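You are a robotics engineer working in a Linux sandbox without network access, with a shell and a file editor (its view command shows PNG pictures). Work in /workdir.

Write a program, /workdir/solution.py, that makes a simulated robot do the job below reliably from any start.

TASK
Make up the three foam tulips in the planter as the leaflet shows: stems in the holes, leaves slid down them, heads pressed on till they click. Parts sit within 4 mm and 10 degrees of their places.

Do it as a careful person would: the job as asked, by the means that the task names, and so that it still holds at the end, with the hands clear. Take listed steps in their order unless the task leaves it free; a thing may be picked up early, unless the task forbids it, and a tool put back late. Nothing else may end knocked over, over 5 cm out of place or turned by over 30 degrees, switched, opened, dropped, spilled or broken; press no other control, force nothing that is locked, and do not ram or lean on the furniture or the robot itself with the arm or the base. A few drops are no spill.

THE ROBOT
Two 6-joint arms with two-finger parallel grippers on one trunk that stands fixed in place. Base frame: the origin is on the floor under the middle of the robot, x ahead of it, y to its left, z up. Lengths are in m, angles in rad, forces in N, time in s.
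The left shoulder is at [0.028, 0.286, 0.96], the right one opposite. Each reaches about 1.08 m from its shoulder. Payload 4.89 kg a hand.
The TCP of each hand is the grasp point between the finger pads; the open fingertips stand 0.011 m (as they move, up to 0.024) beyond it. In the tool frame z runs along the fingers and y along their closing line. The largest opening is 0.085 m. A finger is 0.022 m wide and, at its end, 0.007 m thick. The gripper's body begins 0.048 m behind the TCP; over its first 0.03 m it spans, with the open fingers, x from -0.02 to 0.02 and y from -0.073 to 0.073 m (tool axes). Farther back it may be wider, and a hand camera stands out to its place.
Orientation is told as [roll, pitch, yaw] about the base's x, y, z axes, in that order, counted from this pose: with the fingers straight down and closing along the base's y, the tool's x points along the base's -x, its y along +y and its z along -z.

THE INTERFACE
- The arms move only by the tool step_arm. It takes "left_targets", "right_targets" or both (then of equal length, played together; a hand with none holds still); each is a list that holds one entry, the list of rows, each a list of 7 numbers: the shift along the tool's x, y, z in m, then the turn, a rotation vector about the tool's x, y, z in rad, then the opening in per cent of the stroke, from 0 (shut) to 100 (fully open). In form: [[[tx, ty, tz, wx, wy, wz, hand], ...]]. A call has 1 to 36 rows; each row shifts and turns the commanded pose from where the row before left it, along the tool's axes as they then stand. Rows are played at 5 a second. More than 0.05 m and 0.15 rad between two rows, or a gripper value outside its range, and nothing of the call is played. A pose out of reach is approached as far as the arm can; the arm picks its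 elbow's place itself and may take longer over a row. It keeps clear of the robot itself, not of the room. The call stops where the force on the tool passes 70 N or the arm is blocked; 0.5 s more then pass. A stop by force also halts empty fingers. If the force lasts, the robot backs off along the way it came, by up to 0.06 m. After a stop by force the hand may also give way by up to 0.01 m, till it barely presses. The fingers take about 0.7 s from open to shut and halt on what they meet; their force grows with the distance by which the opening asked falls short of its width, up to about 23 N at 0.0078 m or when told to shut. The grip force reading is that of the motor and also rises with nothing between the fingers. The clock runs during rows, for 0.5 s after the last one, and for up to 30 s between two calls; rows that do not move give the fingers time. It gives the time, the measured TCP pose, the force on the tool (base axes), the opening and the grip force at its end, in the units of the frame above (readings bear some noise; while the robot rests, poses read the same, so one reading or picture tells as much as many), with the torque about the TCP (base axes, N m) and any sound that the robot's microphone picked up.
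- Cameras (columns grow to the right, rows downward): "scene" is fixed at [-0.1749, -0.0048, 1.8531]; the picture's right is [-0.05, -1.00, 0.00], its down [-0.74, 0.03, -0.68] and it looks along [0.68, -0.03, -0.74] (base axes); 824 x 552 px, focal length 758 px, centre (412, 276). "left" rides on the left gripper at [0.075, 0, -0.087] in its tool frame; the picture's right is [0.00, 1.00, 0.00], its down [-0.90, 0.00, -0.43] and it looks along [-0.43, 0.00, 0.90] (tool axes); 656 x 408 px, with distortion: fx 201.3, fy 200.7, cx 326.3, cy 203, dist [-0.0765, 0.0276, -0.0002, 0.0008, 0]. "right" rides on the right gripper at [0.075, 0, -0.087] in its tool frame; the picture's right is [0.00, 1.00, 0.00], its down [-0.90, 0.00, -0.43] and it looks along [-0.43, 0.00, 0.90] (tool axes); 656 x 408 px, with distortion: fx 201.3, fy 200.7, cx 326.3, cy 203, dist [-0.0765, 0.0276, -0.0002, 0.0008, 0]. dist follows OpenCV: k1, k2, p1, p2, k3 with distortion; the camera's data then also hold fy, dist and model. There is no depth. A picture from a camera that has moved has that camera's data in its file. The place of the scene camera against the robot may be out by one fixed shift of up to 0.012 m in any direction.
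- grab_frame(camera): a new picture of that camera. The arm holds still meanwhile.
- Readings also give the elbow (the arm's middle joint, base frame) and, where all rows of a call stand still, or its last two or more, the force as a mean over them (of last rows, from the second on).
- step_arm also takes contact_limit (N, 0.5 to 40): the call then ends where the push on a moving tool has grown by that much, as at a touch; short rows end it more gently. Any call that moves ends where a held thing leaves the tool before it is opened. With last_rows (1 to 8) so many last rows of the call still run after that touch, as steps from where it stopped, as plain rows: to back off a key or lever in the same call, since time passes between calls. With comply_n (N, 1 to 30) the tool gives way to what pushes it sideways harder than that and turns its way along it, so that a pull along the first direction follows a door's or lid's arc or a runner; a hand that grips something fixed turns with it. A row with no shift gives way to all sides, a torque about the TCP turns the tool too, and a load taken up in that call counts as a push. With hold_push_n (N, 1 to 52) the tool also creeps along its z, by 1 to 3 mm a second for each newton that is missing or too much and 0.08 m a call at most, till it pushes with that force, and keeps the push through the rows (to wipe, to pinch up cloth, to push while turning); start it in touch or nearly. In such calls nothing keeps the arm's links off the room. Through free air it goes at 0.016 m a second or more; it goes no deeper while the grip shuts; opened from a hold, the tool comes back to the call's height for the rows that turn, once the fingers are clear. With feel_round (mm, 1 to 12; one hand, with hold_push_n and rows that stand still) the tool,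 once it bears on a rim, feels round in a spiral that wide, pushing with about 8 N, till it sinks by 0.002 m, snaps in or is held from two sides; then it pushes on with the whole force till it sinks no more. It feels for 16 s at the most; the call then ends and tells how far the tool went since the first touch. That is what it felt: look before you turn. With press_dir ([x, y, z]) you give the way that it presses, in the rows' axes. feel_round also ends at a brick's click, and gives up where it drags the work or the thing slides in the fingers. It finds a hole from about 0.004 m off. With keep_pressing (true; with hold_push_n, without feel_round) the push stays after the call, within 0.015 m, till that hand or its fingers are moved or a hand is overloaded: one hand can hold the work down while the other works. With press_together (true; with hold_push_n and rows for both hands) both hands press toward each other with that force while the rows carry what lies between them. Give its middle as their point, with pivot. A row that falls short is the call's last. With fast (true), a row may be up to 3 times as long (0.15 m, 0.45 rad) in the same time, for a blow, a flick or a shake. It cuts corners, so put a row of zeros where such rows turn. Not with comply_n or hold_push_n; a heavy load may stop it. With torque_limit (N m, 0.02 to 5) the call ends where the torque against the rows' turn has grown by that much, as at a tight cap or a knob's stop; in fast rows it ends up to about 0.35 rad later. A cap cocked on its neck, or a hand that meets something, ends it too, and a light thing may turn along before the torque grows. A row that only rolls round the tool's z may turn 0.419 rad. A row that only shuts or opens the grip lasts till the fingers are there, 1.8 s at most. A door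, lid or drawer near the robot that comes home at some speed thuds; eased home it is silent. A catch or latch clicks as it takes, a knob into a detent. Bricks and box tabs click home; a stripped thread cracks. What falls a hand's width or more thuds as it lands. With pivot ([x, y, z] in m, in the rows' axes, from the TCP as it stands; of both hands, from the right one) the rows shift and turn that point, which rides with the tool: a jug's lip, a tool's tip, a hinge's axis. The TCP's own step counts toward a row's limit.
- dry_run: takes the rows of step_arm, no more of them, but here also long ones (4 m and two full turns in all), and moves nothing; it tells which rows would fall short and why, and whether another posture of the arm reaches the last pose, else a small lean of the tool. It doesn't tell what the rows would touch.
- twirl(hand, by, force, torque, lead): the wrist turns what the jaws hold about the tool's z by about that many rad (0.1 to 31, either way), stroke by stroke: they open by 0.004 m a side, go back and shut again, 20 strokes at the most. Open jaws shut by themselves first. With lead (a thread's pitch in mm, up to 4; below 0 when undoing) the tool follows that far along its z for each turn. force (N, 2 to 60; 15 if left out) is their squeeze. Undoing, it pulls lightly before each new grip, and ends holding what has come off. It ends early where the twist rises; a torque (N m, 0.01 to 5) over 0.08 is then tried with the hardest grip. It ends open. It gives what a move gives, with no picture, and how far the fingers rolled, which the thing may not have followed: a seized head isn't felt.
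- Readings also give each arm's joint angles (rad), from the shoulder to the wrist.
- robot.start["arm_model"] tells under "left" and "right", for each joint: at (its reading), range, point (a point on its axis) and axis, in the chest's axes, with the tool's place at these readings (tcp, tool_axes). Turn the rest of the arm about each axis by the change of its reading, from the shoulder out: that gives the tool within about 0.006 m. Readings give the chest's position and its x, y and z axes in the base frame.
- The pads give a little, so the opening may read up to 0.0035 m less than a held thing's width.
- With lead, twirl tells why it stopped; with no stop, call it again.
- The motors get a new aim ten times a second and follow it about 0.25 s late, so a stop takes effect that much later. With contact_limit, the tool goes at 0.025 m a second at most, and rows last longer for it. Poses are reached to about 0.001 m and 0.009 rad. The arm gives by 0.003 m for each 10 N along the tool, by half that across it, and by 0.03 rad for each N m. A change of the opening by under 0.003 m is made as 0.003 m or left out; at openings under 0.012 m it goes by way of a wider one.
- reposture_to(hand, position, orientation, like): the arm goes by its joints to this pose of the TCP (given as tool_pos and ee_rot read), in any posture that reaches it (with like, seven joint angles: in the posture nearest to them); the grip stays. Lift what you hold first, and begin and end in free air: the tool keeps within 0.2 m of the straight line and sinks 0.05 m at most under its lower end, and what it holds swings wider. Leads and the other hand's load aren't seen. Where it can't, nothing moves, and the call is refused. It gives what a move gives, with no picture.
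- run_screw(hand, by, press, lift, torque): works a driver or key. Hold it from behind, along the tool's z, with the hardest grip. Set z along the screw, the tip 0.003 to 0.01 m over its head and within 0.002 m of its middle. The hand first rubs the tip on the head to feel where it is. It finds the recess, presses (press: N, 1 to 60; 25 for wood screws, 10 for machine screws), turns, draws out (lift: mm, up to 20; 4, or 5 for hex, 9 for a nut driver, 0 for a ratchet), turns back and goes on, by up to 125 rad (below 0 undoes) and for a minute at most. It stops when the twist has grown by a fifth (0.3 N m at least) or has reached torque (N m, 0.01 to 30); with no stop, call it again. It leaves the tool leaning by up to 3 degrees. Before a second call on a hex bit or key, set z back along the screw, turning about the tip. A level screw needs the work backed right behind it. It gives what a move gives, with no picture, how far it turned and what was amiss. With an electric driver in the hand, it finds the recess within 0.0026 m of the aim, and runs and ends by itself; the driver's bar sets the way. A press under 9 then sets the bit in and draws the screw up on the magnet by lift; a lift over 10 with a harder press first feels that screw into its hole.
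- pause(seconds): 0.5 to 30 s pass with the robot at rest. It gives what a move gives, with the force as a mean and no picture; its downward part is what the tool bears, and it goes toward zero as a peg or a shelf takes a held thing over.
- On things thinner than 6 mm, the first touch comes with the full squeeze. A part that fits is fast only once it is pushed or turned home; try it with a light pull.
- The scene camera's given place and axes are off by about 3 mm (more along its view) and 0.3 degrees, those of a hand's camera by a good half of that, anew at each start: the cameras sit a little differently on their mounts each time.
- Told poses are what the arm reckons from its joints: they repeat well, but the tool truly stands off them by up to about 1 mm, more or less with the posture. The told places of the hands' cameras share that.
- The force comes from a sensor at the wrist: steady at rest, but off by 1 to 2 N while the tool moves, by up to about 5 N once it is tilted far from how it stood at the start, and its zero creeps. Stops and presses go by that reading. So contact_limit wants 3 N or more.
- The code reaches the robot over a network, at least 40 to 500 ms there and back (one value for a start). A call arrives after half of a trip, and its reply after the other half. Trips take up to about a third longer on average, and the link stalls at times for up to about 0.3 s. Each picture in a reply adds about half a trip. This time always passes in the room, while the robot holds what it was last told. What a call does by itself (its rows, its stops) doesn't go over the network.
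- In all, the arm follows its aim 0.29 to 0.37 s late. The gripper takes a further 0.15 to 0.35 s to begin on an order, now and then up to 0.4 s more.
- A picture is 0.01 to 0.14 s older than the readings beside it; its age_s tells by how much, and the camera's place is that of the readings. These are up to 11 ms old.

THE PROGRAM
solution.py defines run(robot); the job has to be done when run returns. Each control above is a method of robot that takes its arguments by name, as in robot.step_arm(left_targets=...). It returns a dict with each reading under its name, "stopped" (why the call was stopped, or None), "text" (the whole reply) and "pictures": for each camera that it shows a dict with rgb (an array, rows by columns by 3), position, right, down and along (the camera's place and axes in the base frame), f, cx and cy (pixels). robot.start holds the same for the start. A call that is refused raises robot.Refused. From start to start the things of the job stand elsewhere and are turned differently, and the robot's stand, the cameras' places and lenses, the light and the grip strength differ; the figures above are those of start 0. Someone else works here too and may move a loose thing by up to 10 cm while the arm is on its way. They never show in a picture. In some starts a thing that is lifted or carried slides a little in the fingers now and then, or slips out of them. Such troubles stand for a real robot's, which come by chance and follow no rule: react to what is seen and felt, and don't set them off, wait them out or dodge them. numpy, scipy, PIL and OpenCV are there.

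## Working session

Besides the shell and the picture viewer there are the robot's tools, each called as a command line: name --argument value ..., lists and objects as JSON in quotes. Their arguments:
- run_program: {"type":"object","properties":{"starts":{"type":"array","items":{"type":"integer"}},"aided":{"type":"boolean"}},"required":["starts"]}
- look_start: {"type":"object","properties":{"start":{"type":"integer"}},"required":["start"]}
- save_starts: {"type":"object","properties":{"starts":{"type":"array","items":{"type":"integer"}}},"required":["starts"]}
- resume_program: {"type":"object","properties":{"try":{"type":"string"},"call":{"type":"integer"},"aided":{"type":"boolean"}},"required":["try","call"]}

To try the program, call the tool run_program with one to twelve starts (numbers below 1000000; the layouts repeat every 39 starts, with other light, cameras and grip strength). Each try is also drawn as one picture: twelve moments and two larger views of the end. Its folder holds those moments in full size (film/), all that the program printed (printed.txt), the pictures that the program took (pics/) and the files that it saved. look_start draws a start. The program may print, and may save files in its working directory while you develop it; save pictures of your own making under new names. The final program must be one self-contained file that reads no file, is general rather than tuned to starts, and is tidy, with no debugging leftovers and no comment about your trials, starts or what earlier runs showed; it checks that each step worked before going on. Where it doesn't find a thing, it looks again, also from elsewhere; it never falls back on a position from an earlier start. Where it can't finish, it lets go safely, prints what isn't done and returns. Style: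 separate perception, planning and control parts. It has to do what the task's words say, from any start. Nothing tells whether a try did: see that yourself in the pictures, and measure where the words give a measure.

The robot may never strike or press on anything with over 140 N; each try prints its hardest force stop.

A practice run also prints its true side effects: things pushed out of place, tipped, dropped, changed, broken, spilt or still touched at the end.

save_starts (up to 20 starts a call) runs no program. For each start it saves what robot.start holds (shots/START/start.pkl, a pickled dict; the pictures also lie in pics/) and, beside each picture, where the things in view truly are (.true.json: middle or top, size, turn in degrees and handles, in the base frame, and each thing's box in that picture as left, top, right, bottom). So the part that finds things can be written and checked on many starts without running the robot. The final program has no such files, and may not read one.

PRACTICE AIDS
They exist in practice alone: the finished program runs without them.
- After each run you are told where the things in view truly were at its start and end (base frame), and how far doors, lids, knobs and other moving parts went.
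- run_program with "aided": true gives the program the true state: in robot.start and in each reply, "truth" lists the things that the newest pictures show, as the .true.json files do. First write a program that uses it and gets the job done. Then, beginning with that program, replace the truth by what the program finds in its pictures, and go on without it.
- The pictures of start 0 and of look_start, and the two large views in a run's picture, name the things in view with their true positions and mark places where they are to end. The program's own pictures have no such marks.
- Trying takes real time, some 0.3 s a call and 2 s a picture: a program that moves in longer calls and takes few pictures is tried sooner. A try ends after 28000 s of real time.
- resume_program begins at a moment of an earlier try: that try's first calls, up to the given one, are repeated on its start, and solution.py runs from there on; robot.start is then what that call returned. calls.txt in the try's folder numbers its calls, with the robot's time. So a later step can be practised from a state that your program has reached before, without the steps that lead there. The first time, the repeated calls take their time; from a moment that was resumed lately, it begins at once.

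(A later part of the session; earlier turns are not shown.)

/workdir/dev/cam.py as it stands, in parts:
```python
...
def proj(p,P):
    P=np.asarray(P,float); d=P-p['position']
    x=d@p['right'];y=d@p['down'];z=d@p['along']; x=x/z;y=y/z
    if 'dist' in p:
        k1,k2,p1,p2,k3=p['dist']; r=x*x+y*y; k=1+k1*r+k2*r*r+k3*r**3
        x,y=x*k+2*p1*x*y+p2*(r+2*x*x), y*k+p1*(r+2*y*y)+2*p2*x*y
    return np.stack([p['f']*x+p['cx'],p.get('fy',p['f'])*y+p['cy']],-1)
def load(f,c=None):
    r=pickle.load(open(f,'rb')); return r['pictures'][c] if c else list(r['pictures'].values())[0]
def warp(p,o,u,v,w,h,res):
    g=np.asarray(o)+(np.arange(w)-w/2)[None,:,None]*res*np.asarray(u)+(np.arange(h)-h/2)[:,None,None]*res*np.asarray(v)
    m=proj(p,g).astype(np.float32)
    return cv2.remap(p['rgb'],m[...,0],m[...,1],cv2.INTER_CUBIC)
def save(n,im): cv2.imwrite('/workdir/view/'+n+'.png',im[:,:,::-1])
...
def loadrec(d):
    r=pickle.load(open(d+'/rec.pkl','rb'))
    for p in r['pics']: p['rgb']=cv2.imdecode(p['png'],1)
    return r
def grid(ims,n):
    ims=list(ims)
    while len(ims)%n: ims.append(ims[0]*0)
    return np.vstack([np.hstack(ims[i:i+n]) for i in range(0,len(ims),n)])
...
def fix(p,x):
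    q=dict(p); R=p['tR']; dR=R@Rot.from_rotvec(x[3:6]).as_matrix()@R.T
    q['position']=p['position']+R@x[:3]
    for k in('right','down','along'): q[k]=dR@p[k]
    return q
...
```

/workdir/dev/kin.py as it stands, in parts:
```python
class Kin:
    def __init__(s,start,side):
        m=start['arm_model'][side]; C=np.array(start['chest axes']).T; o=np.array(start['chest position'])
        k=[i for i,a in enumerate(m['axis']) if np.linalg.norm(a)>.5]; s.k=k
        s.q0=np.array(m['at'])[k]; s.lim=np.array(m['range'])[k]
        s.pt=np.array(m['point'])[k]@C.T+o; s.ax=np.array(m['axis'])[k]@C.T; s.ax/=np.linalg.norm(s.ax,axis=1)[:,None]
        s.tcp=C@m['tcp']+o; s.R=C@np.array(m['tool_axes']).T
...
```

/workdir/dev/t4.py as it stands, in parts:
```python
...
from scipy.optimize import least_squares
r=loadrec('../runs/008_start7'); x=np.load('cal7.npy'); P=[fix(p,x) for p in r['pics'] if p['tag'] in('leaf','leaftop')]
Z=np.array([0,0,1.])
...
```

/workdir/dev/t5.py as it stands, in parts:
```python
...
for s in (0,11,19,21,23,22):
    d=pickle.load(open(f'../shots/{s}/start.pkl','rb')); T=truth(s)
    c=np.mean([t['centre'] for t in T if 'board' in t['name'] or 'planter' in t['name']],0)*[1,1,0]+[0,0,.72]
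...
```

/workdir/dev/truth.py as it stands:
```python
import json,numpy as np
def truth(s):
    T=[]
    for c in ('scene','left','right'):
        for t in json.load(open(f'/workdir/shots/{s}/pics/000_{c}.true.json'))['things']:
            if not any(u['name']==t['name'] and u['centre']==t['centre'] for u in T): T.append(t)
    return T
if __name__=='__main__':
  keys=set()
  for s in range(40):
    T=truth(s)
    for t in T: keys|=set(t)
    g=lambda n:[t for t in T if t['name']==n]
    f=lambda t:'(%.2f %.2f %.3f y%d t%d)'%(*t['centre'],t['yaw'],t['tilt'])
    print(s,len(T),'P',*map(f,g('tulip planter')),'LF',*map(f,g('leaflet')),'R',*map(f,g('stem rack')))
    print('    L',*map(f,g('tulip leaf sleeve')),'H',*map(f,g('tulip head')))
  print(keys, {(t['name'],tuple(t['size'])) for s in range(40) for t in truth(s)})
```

View /workdir/view/a.png

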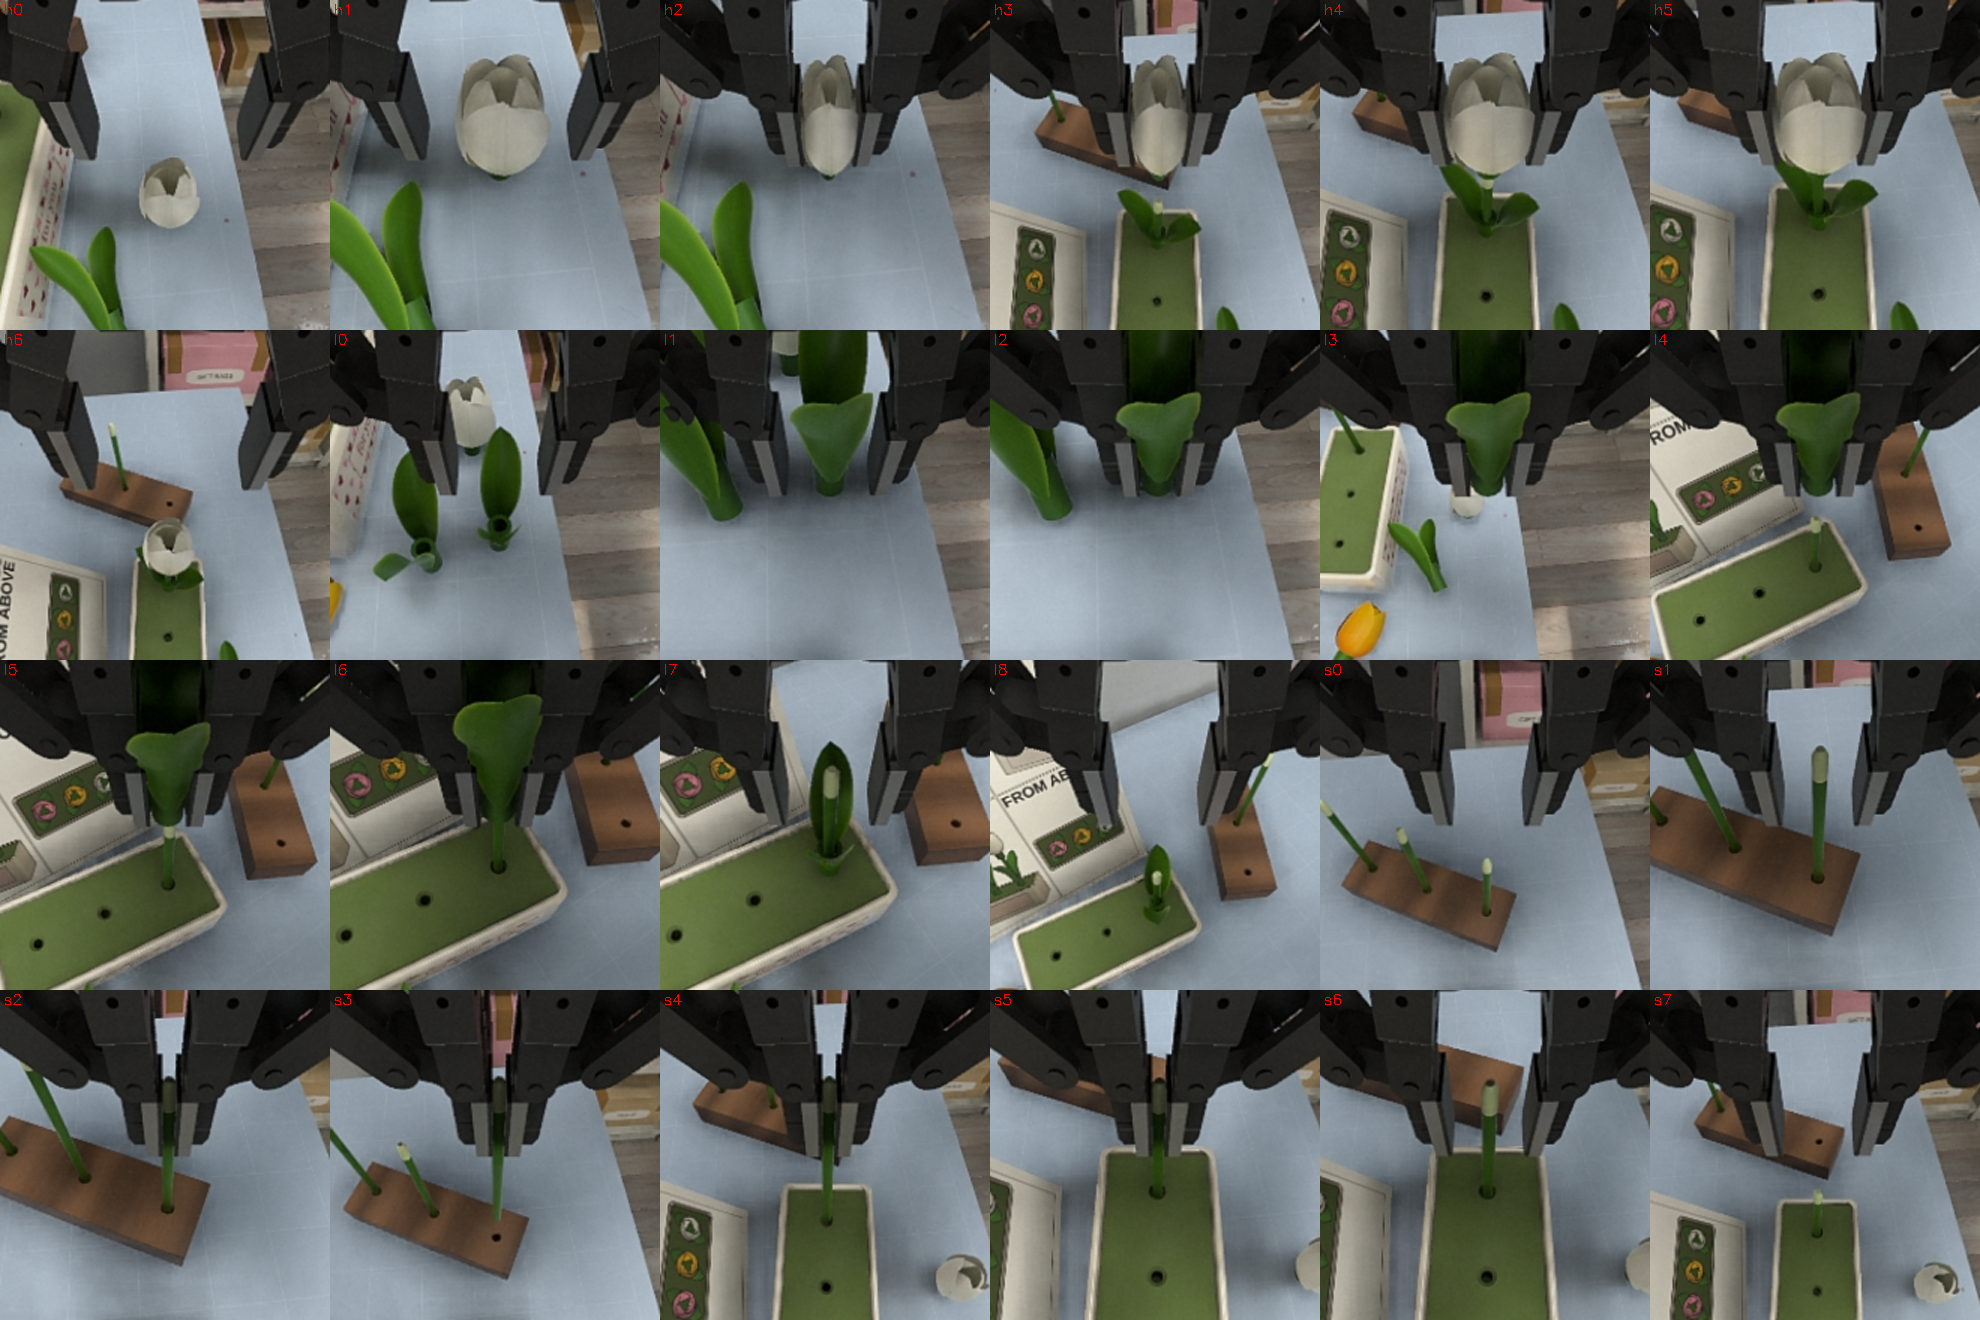

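```bash
cd /workdir/dev; cat > t8.py <<'E'
from cam import *
r=loadrec('../runs/008_start7'); x=np.load('cal7.npy')
P=[fix(p,x) for p in r['pics'] if p['tag'] in('head','headtop')]
C=[[.547,.292,.75]]*7+[[.67,-.14,.75]]*7
ims=[]
for p in P:
    H=[t['centre'] for t in p['truth'] if t['name']=='tulip head']
    c=min(H,key=lambda c:np.linalg.norm(proj(p,c)-[326,203]))
    d=np.array(c)-p['position']; D=np.linalg.norm(d); d/=D
    u=np.cross(d,[0,0,1.]); u/=np.linalg.norm(u); v=np.cross(d,u)
    w=warp(p,c,u,v,280,360,.00025); cv2.putText(w,'%d %.0f'%(D*1e3,np.degrees(np.arcsin(-d[2]))),(3,14),0,.5,(255,0,0),1); ims.append(w)
P=[fix(p,x) for p in r['pics'] if p['tag'] in('lying','rack')]
for p in P:
    H=[t for t in p['truth'] if t['name'] in ('tulip leaf sleeve','tulip stem')]
    t=min(H,key=lambda t:np.linalg.norm(proj(p,t['centre'])-[326,203])); c=t['centre']; print(t)
    d=np.array(c)-p['position']; D=np.linalg.norm(d); d/=D
    u=np.cross(d,[0,0,1.]); u/=np.linalg.norm(u); v=np.cross(d,u)
    w=warp(p,c,u,v,280,360,.0004); cv2.putText(w,'%d %.0f'%(D*1e3,np.degrees(np.arcsin(-d[2]))),(3,14),0,.5,(255,0,0),1); ims.append(w)
save('a',grid(ims,7))
E
python t8.py
```

```text
{'name': 'tulip leaf sleeve', 'centre': [0.549, 0.209, 0.729], 'size': [0.064, 0.019, 0.075], 'yaw': 161.0, 'tilt': 87, 'foot_top_z': [0.718, 0.741]}
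{'name': 'tulip leaf sleeve', 'centre': [0.549, 0.209, 0.729], 'size': [0.064, 0.019, 0.075], 'yaw': 161.0, 'tilt': 87, 'foot_top_z': [0.718, 0.741]}
{'name': 'tulip leaf sleeve', 'centre': [0.549, 0.209, 0.729], 'size': [0.064, 0.019, 0.075], 'yaw': 161.0, 'tilt': 87, 'foot_top_z': [0.718, 0.741]}
{'name': 'tulip stem', 'centre': [0.842, -0.253, 0.796], 'size': [0.006, 0.006, 0.14], 'yaw': -40.0, 'tilt': 1, 'foot_top_z': [0.726, 0.866]}
```

View /workdir/view/a.png

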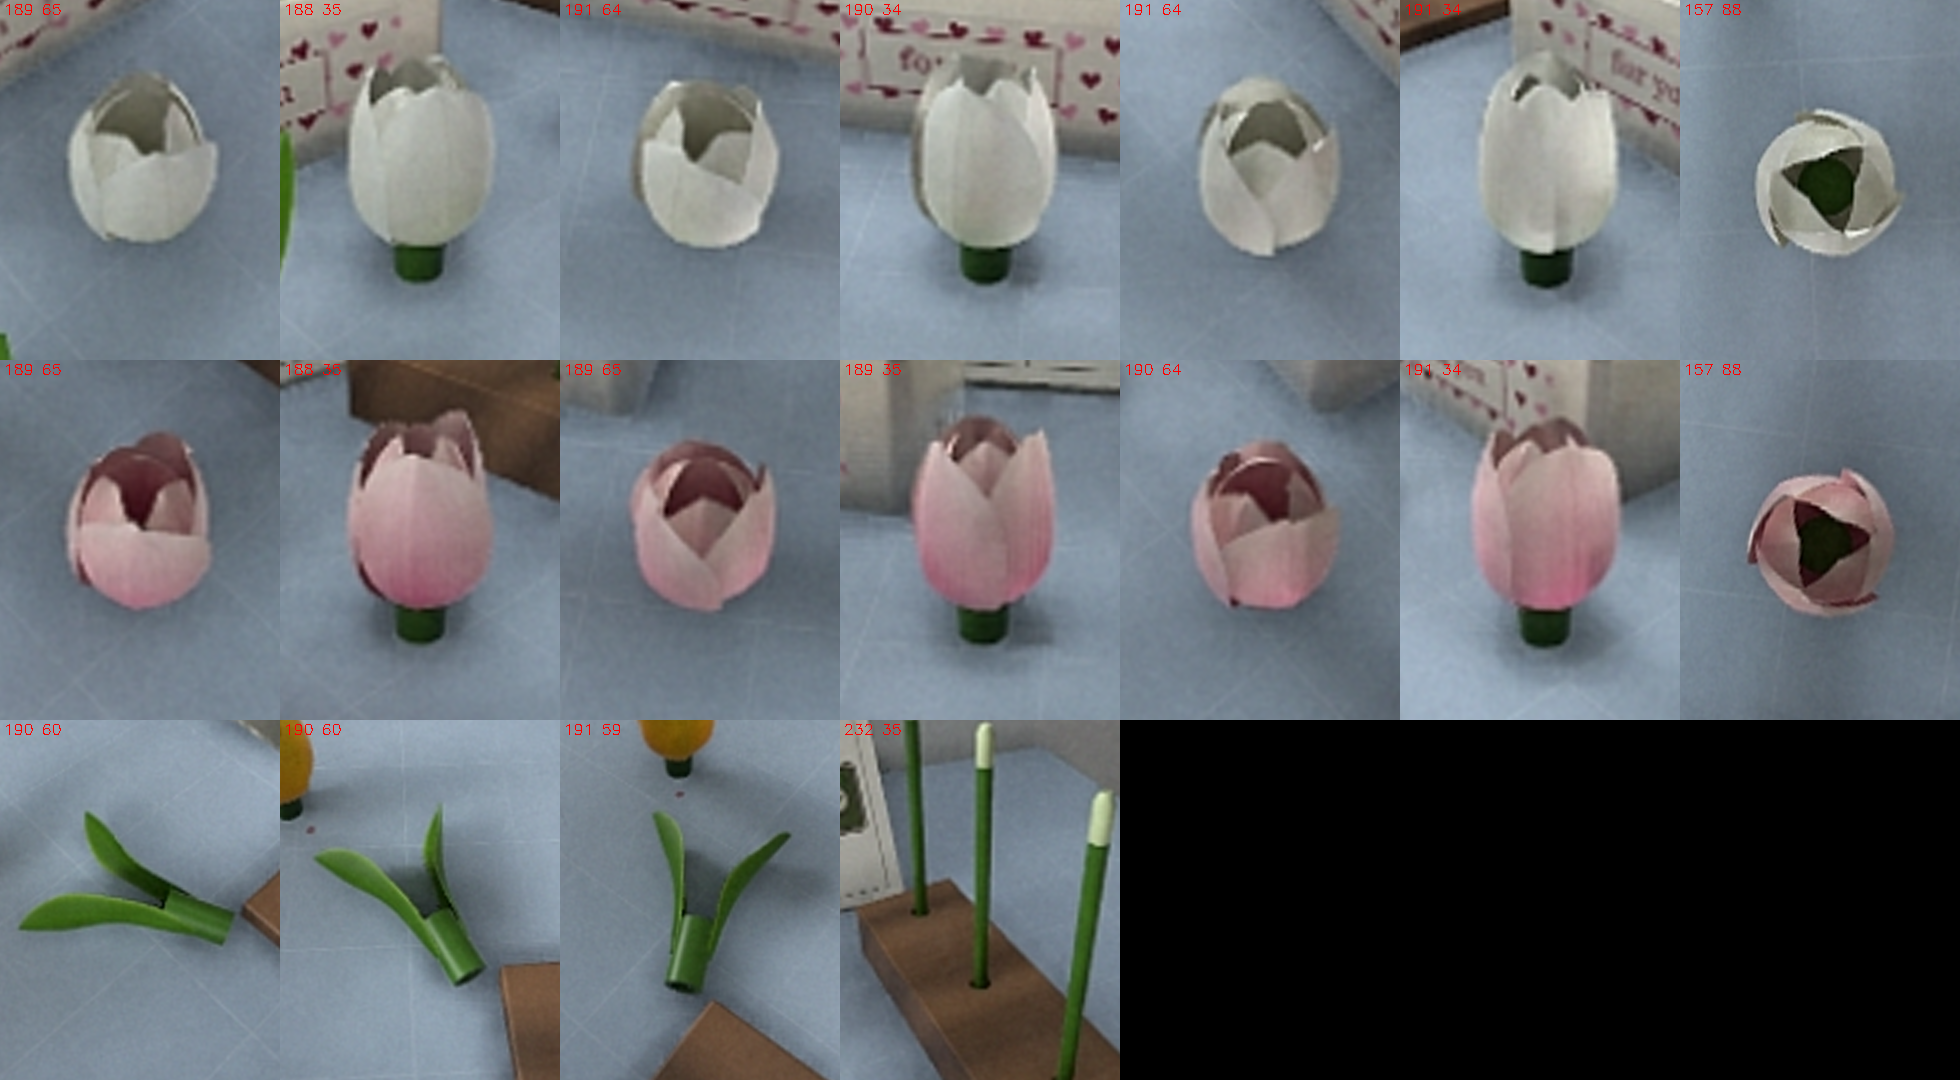

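```bash
cd /workdir/dev; cat > col.py <<'E'
from cam import *
from truth import truth
import glob
rng=np.random.default_rng(0)
def rz(a): c,s=np.cos(a),np.sin(a); return np.array([[c,-s,0],[s,c,0],[0,0,1]])
def get(p,P):
    P=np.array(P); ok=(P-p['position'])@p['along']>.05
    uv=proj(p,P); h,w=p['rgb'].shape[:2]
    ok&=(uv[:,0]>2)&(uv[:,0]<w-3)&(uv[:,1]>2)&(uv[:,1]<(h-3 if 'dist' not in p else 225))
    uv=np.round(uv[ok]).astype(int); return p['rgb'][uv[:,1],uv[:,0]].astype(float)
def pts(T):
    D={}
    for t in T:
        c=np.array(t['centre']); R=rz(np.radians(t['yaw'])); n=t['name']; u=lambda a,b,k=40: rng.uniform(a,b,(k,3))*1e-3
        if t['tilt']>5 and n!='leaflet': continue
        if n=='tulip planter':
            D.setdefault('soil',[]).extend(u([-65,-25,27],[65,25,27])@R.T+c)
            D.setdefault('table',[]).extend(u([-300,-200,-29],[300,200,-29],400)@R.T+c)
        if n=='tulip head': D.setdefault('head',[]).extend(u([-8,-8,-5],[8,8,15])+c)
        if n=='tulip leaf sleeve': D.setdefault('leaf',[]).extend(np.r_[u([14,-3,8],[16,3,10],10),u([-16,-3,8],[-14,3,10],10),u([-2,-2,-28],[2,2,-16],10)]@R.T+c)
        if n=='tulip stem': D.setdefault('stem',[]).extend(u([0,0,-30],[0,0,30],10)+c)
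        if 'board' in n: D.setdefault('wood',[]).extend(u([-25,-70,-3],[25,70,-3],20)@R.T+c)
        if n=='leaflet':
            a=u([-200,10,0],[200,290,0],60); D.setdefault('leaflet',[]).extend(np.c_[a[:,0],a[:,1]*.5-.0965,a[:,1]*.866-.133]@R.T+c)
    return D
COL=dict(soil=(128,128,0),table=(80,160,255),head=(255,0,255),leaf=(0,220,0),stem=(0,110,90),wood=(170,80,20),leaflet=(200,200,200))
out=[np.zeros((900,900,3),np.uint8) for i in range(2)]
W=[]
for s in range(40):
    st=pickle.load(open(f'../shots/{s}/start.pkl','rb')); D=pts(truth(s))
    for c,p in st['pictures'].items():
        C={k:get(p,v) for k,v in D.items()}
        f=lambda c:np.c_[np.log((c[:,0]+6)/(c[:,1]+6)),np.log((c[:,2]+6)/(c[:,1]+6))]
        t=f(C['table']); t=t[(t[:,1]-t[:,0]>.03)&(C['table'][:,1]>70)]
        if len(t)<40: continue
        w=np.median(t,0); W.append(np.r_[s,w,np.median(C['table'][:,1])])
        for k,cc in C.items():
            for j,o in enumerate((0,w)):
                for a,b in (f(cc[cc.max(1)>45])-o)[:60]:
                    cv2.circle(out[j],(int(400+a*380),int(200-b*330)),1,COL[k],-1)
for o in out:
    for a in np.arange(-1,1.3,.2): cv2.line(o,(int(400+a*380),0),(int(400+a*380),900),(50,50,50)); cv2.putText(o,'%.1f'%a,(int(400+a*380),895),0,.4,(255,255,255))
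    for a in np.arange(-2,.6,.2): cv2.line(o,(0,int(200-a*330)),(900,int(200-a*330)),(50,50,50)); cv2.putText(o,'%.1f'%a,(0,int(200-a*330)),0,.4,(255,255,255))
save('a',np.hstack(out)); W=np.array(W); print(np.percentile(W[:,1:],[0,5,25,50,75,95,100],axis=0).round(2))
E
python col.py
```

```text
[[-1.7000e-01  0.0000e+00  9.7500e+01]
 [-1.1000e-01  2.0000e-02  1.0860e+02]
 [-7.0000e-02  4.0000e-02  1.2375e+02]
 [-6.0000e-02  6.0000e-02  1.4100e+02]
 [-3.0000e-02  7.0000e-02  1.5700e+02]
 [-2.0000e-02  1.1000e-01  1.8710e+02]
 [-0.0000e+00  1.4000e-01  2.1000e+02]]
```

View /workdir/view/a.png

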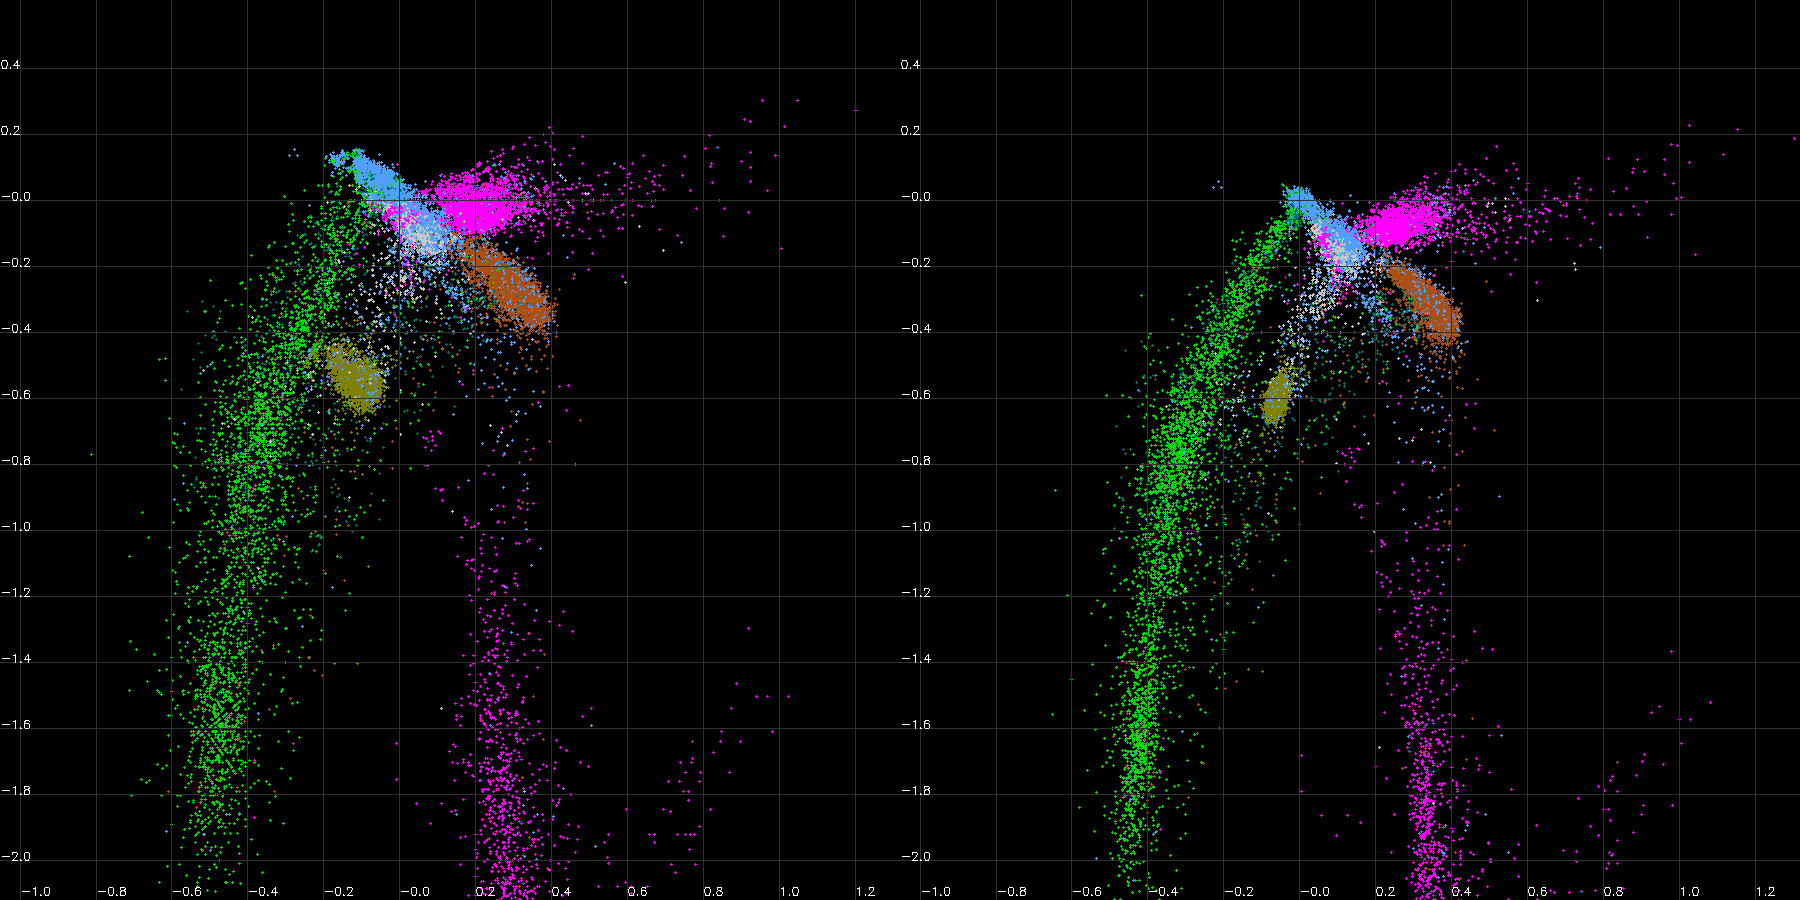

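```bash
cd /workdir/dev; cat > t9.py <<'E'
from cam import *
from truth import truth
ims=[]
for s in (2,19,21,23,6,11,14,29,24,33,36,8):
    st=pickle.load(open(f'../shots/{s}/start.pkl','rb')); T=truth(s)
    lf=[t for t in T if t['name']=='leaflet'][0]; y=np.radians(lf['yaw']); u=np.array([np.cos(y),np.sin(y),0]); n=np.array([-np.sin(y),np.cos(y),0])
    o=np.array(lf['centre'])*[1,1,0]-n*.0965+[0,0,.72]
    w=warp(st['pictures']['scene'],o-n*.05,u,-n,640,400,.002).copy()
    for a in np.arange(-.6,.61,.1): cv2.line(w,(int(320+a/.002),0),(int(320+a/.002),400),(255,0,0) if abs(a)<.01 else (255,255,0),1)
    for a in np.arange(-.4,.31,.1): cv2.line(w,(0,int(175-a/.002)),(640,int(175-a/.002)),(255,0,0) if abs(a)<.01 else (255,255,0),1)
    for p in ([.06,.42],[.06,-.42],[0,0]):
        d=np.r_[p,.72]-o; print(s,round(d@u,2),round(d@n,2),end=' | ')
    print()
    cv2.putText(w,'%d yaw %d'%(s,lf['yaw']),(3,14),0,.5,(255,0,0),2); ims.append(w)
save('a',grid(ims,3))
m=st['arm_model']['right']
for k in m: print(k,np.round(m[k],3).tolist())
print(st['pictures']['right'].keys())
E
python t9.py
```

```text
2 -0.89 -0.17 | 2 -0.28 -0.75 | 2 -0.63 -0.5 | Traceback (most recent call last):
  File "/workdir/dev/t9.py", line 6, in <module>
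    lf=[t for t in T if t['name']=='leaflet'][0]; y=np.radians(lf['yaw']); u=np.array([np.cos(y),np.sin(y),0]); n=np.array([-np.sin(y),np.cos(y),0])
       ~~~~~~~~~~~~~~~~~~~~~~~~~~~~~~~~~~~~~~^^^
IndexError: list index out of range
```

View /workdir/view/a.png

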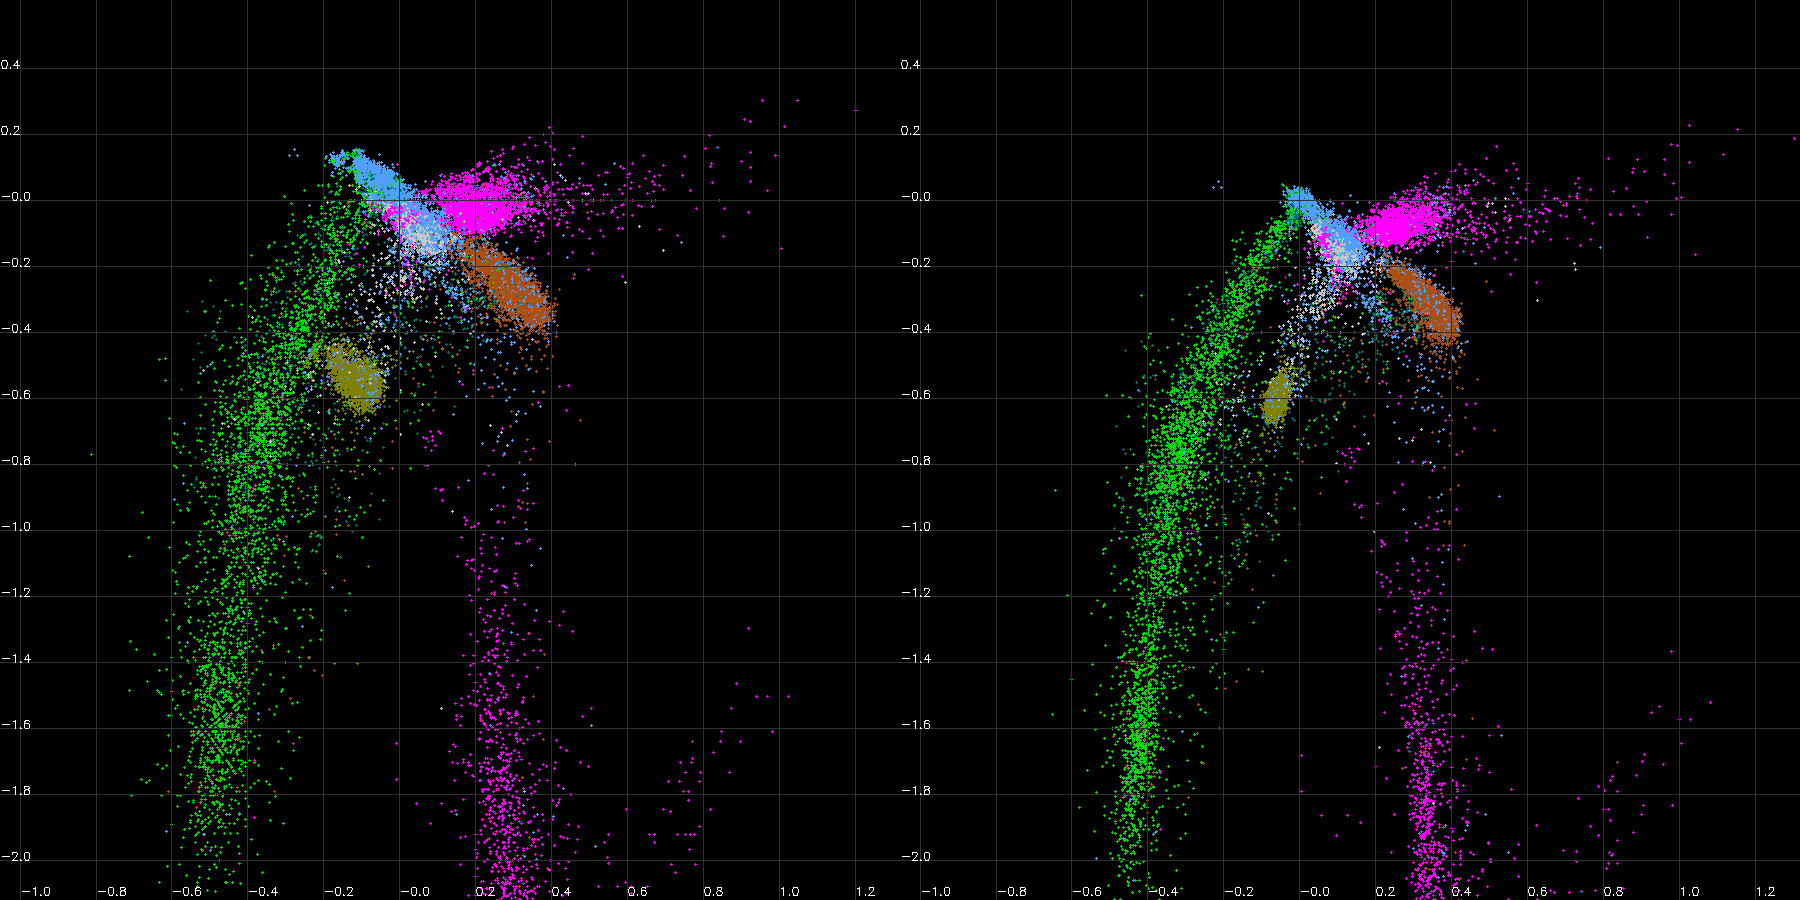

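```bash
cd /workdir/dev; python - <<'E'
from truth import truth
print([s for s in range(40) if not [t for t in truth(s) if t['name']=='leaflet']], [(s,len(truth(s))) for s in range(40) if len(truth(s))!=14])
E
sed -i "s/^    lf=\[t for t in T if t\['name'\]=='leaflet'\]\[0\];/    if not [t for t in T if t['name']=='leaflet']: continue\n&/; s/for s in (2,19,21,23,6,11,14,29,24,33,36,8)/for s in (2,3,21,23,6,11,14,29,24,33,36,8,9,10,12,13)/; s/grid(ims,3)/grid(ims[:12],3)/" t9.py; python t9.py
```

```text
[1, 4, 6, 10, 19, 23, 31, 35, 37] [(1, 13), (4, 13), (5, 13), (6, 13), (10, 13), (13, 13), (16, 13), (17, 13), (18, 13), (19, 12), (21, 13), (22, 13), (23, 12), (26, 13), (29, 13), (30, 13), (31, 12), (33, 13), (35, 13), (37, 12), (39, 13)]
2 -0.89 -0.17 | 2 -0.28 -0.75 | 2 -0.63 -0.5 | 
3 -0.84 -0.19 | 3 -0.25 -0.8 | 3 -0.59 -0.54 | 
21 -0.53 -0.16 | 21 -0.55 -1.0 | 21 -0.6 -0.58 | 
11 -0.85 -0.1 | 11 -0.26 -0.7 | 11 -0.6 -0.44 | 
14 -0.8 -0.15 | 14 -0.21 -0.75 | 14 -0.55 -0.49 | 
29 -0.88 -0.21 | 29 -0.28 -0.79 | 29 -0.62 -0.54 | 
24 -0.9 -0.2 | 24 -0.31 -0.8 | 24 -0.65 -0.54 | 
33 -0.86 -0.17 | 33 -0.26 -0.75 | 33 -0.6 -0.5 | 
36 -0.85 -0.15 | 36 -0.26 -0.75 | 36 -0.6 -0.49 | 
8 -0.85 -0.16 | 8 -0.26 -0.75 | 8 -0.6 -0.5 | 
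9 -0.92 -0.14 | 9 -0.32 -0.74 | 9 -0.66 -0.48 | 
12 -0.85 -0.15 | 12 -0.26 -0.75 | 12 -0.6 -0.49 | 
13 -0.9 -0.21 | 13 -0.3 -0.79 | 13 -0.64 -0.54 | 
at [-0.019, 0.091, 0.0, 1.851, 1.941, 1.571, -0.018]
range [[-2.967, 2.967], [-1.658, 1.955], [0.0, 0.0], [0.035, 2.862], [-1.152, 4.765], [-2.967, 2.967], [-3.054, 3.054]]
point [[0.06, -0.42, 0.0], [0.063, -0.282, 0.0], [0.063, -0.282, 0.0], [0.099, -0.414, 0.423], [0.464, -0.421, 0.281], [0.466, -0.294, 0.281], [0.566, -0.296, 0.181]]
axis [[0.0, 0.0, 1.0], [0.019, 1.0, 0.0], [0.0, 0.0, 0.0], [0.019, 1.0, 0.0], [-0.019, -1.0, 0.0], [-1.0, 0.019, 0.001], [-0.001, -0.0, -1.0]]Traceback (most recent call last):
  File "/workdir/dev/t9.py", line 18, in <module>
    for k in m: print(k,np.round(m[k],3).tolist())
                        ~~~~~~~~^^^^^^^^
    return _wrapfunc(a, 'round', decimals=decimals, out=out)
    return _wrapit(obj, method, *args, **kwds)
    result = getattr(arr, method)(*args, **kwds)
numpy._core._exceptions._UFuncOutputCastingError: Cannot cast ufunc 'multiply' output from dtype('float64') to dtype('bool') with casting rule 'same_kind'
```

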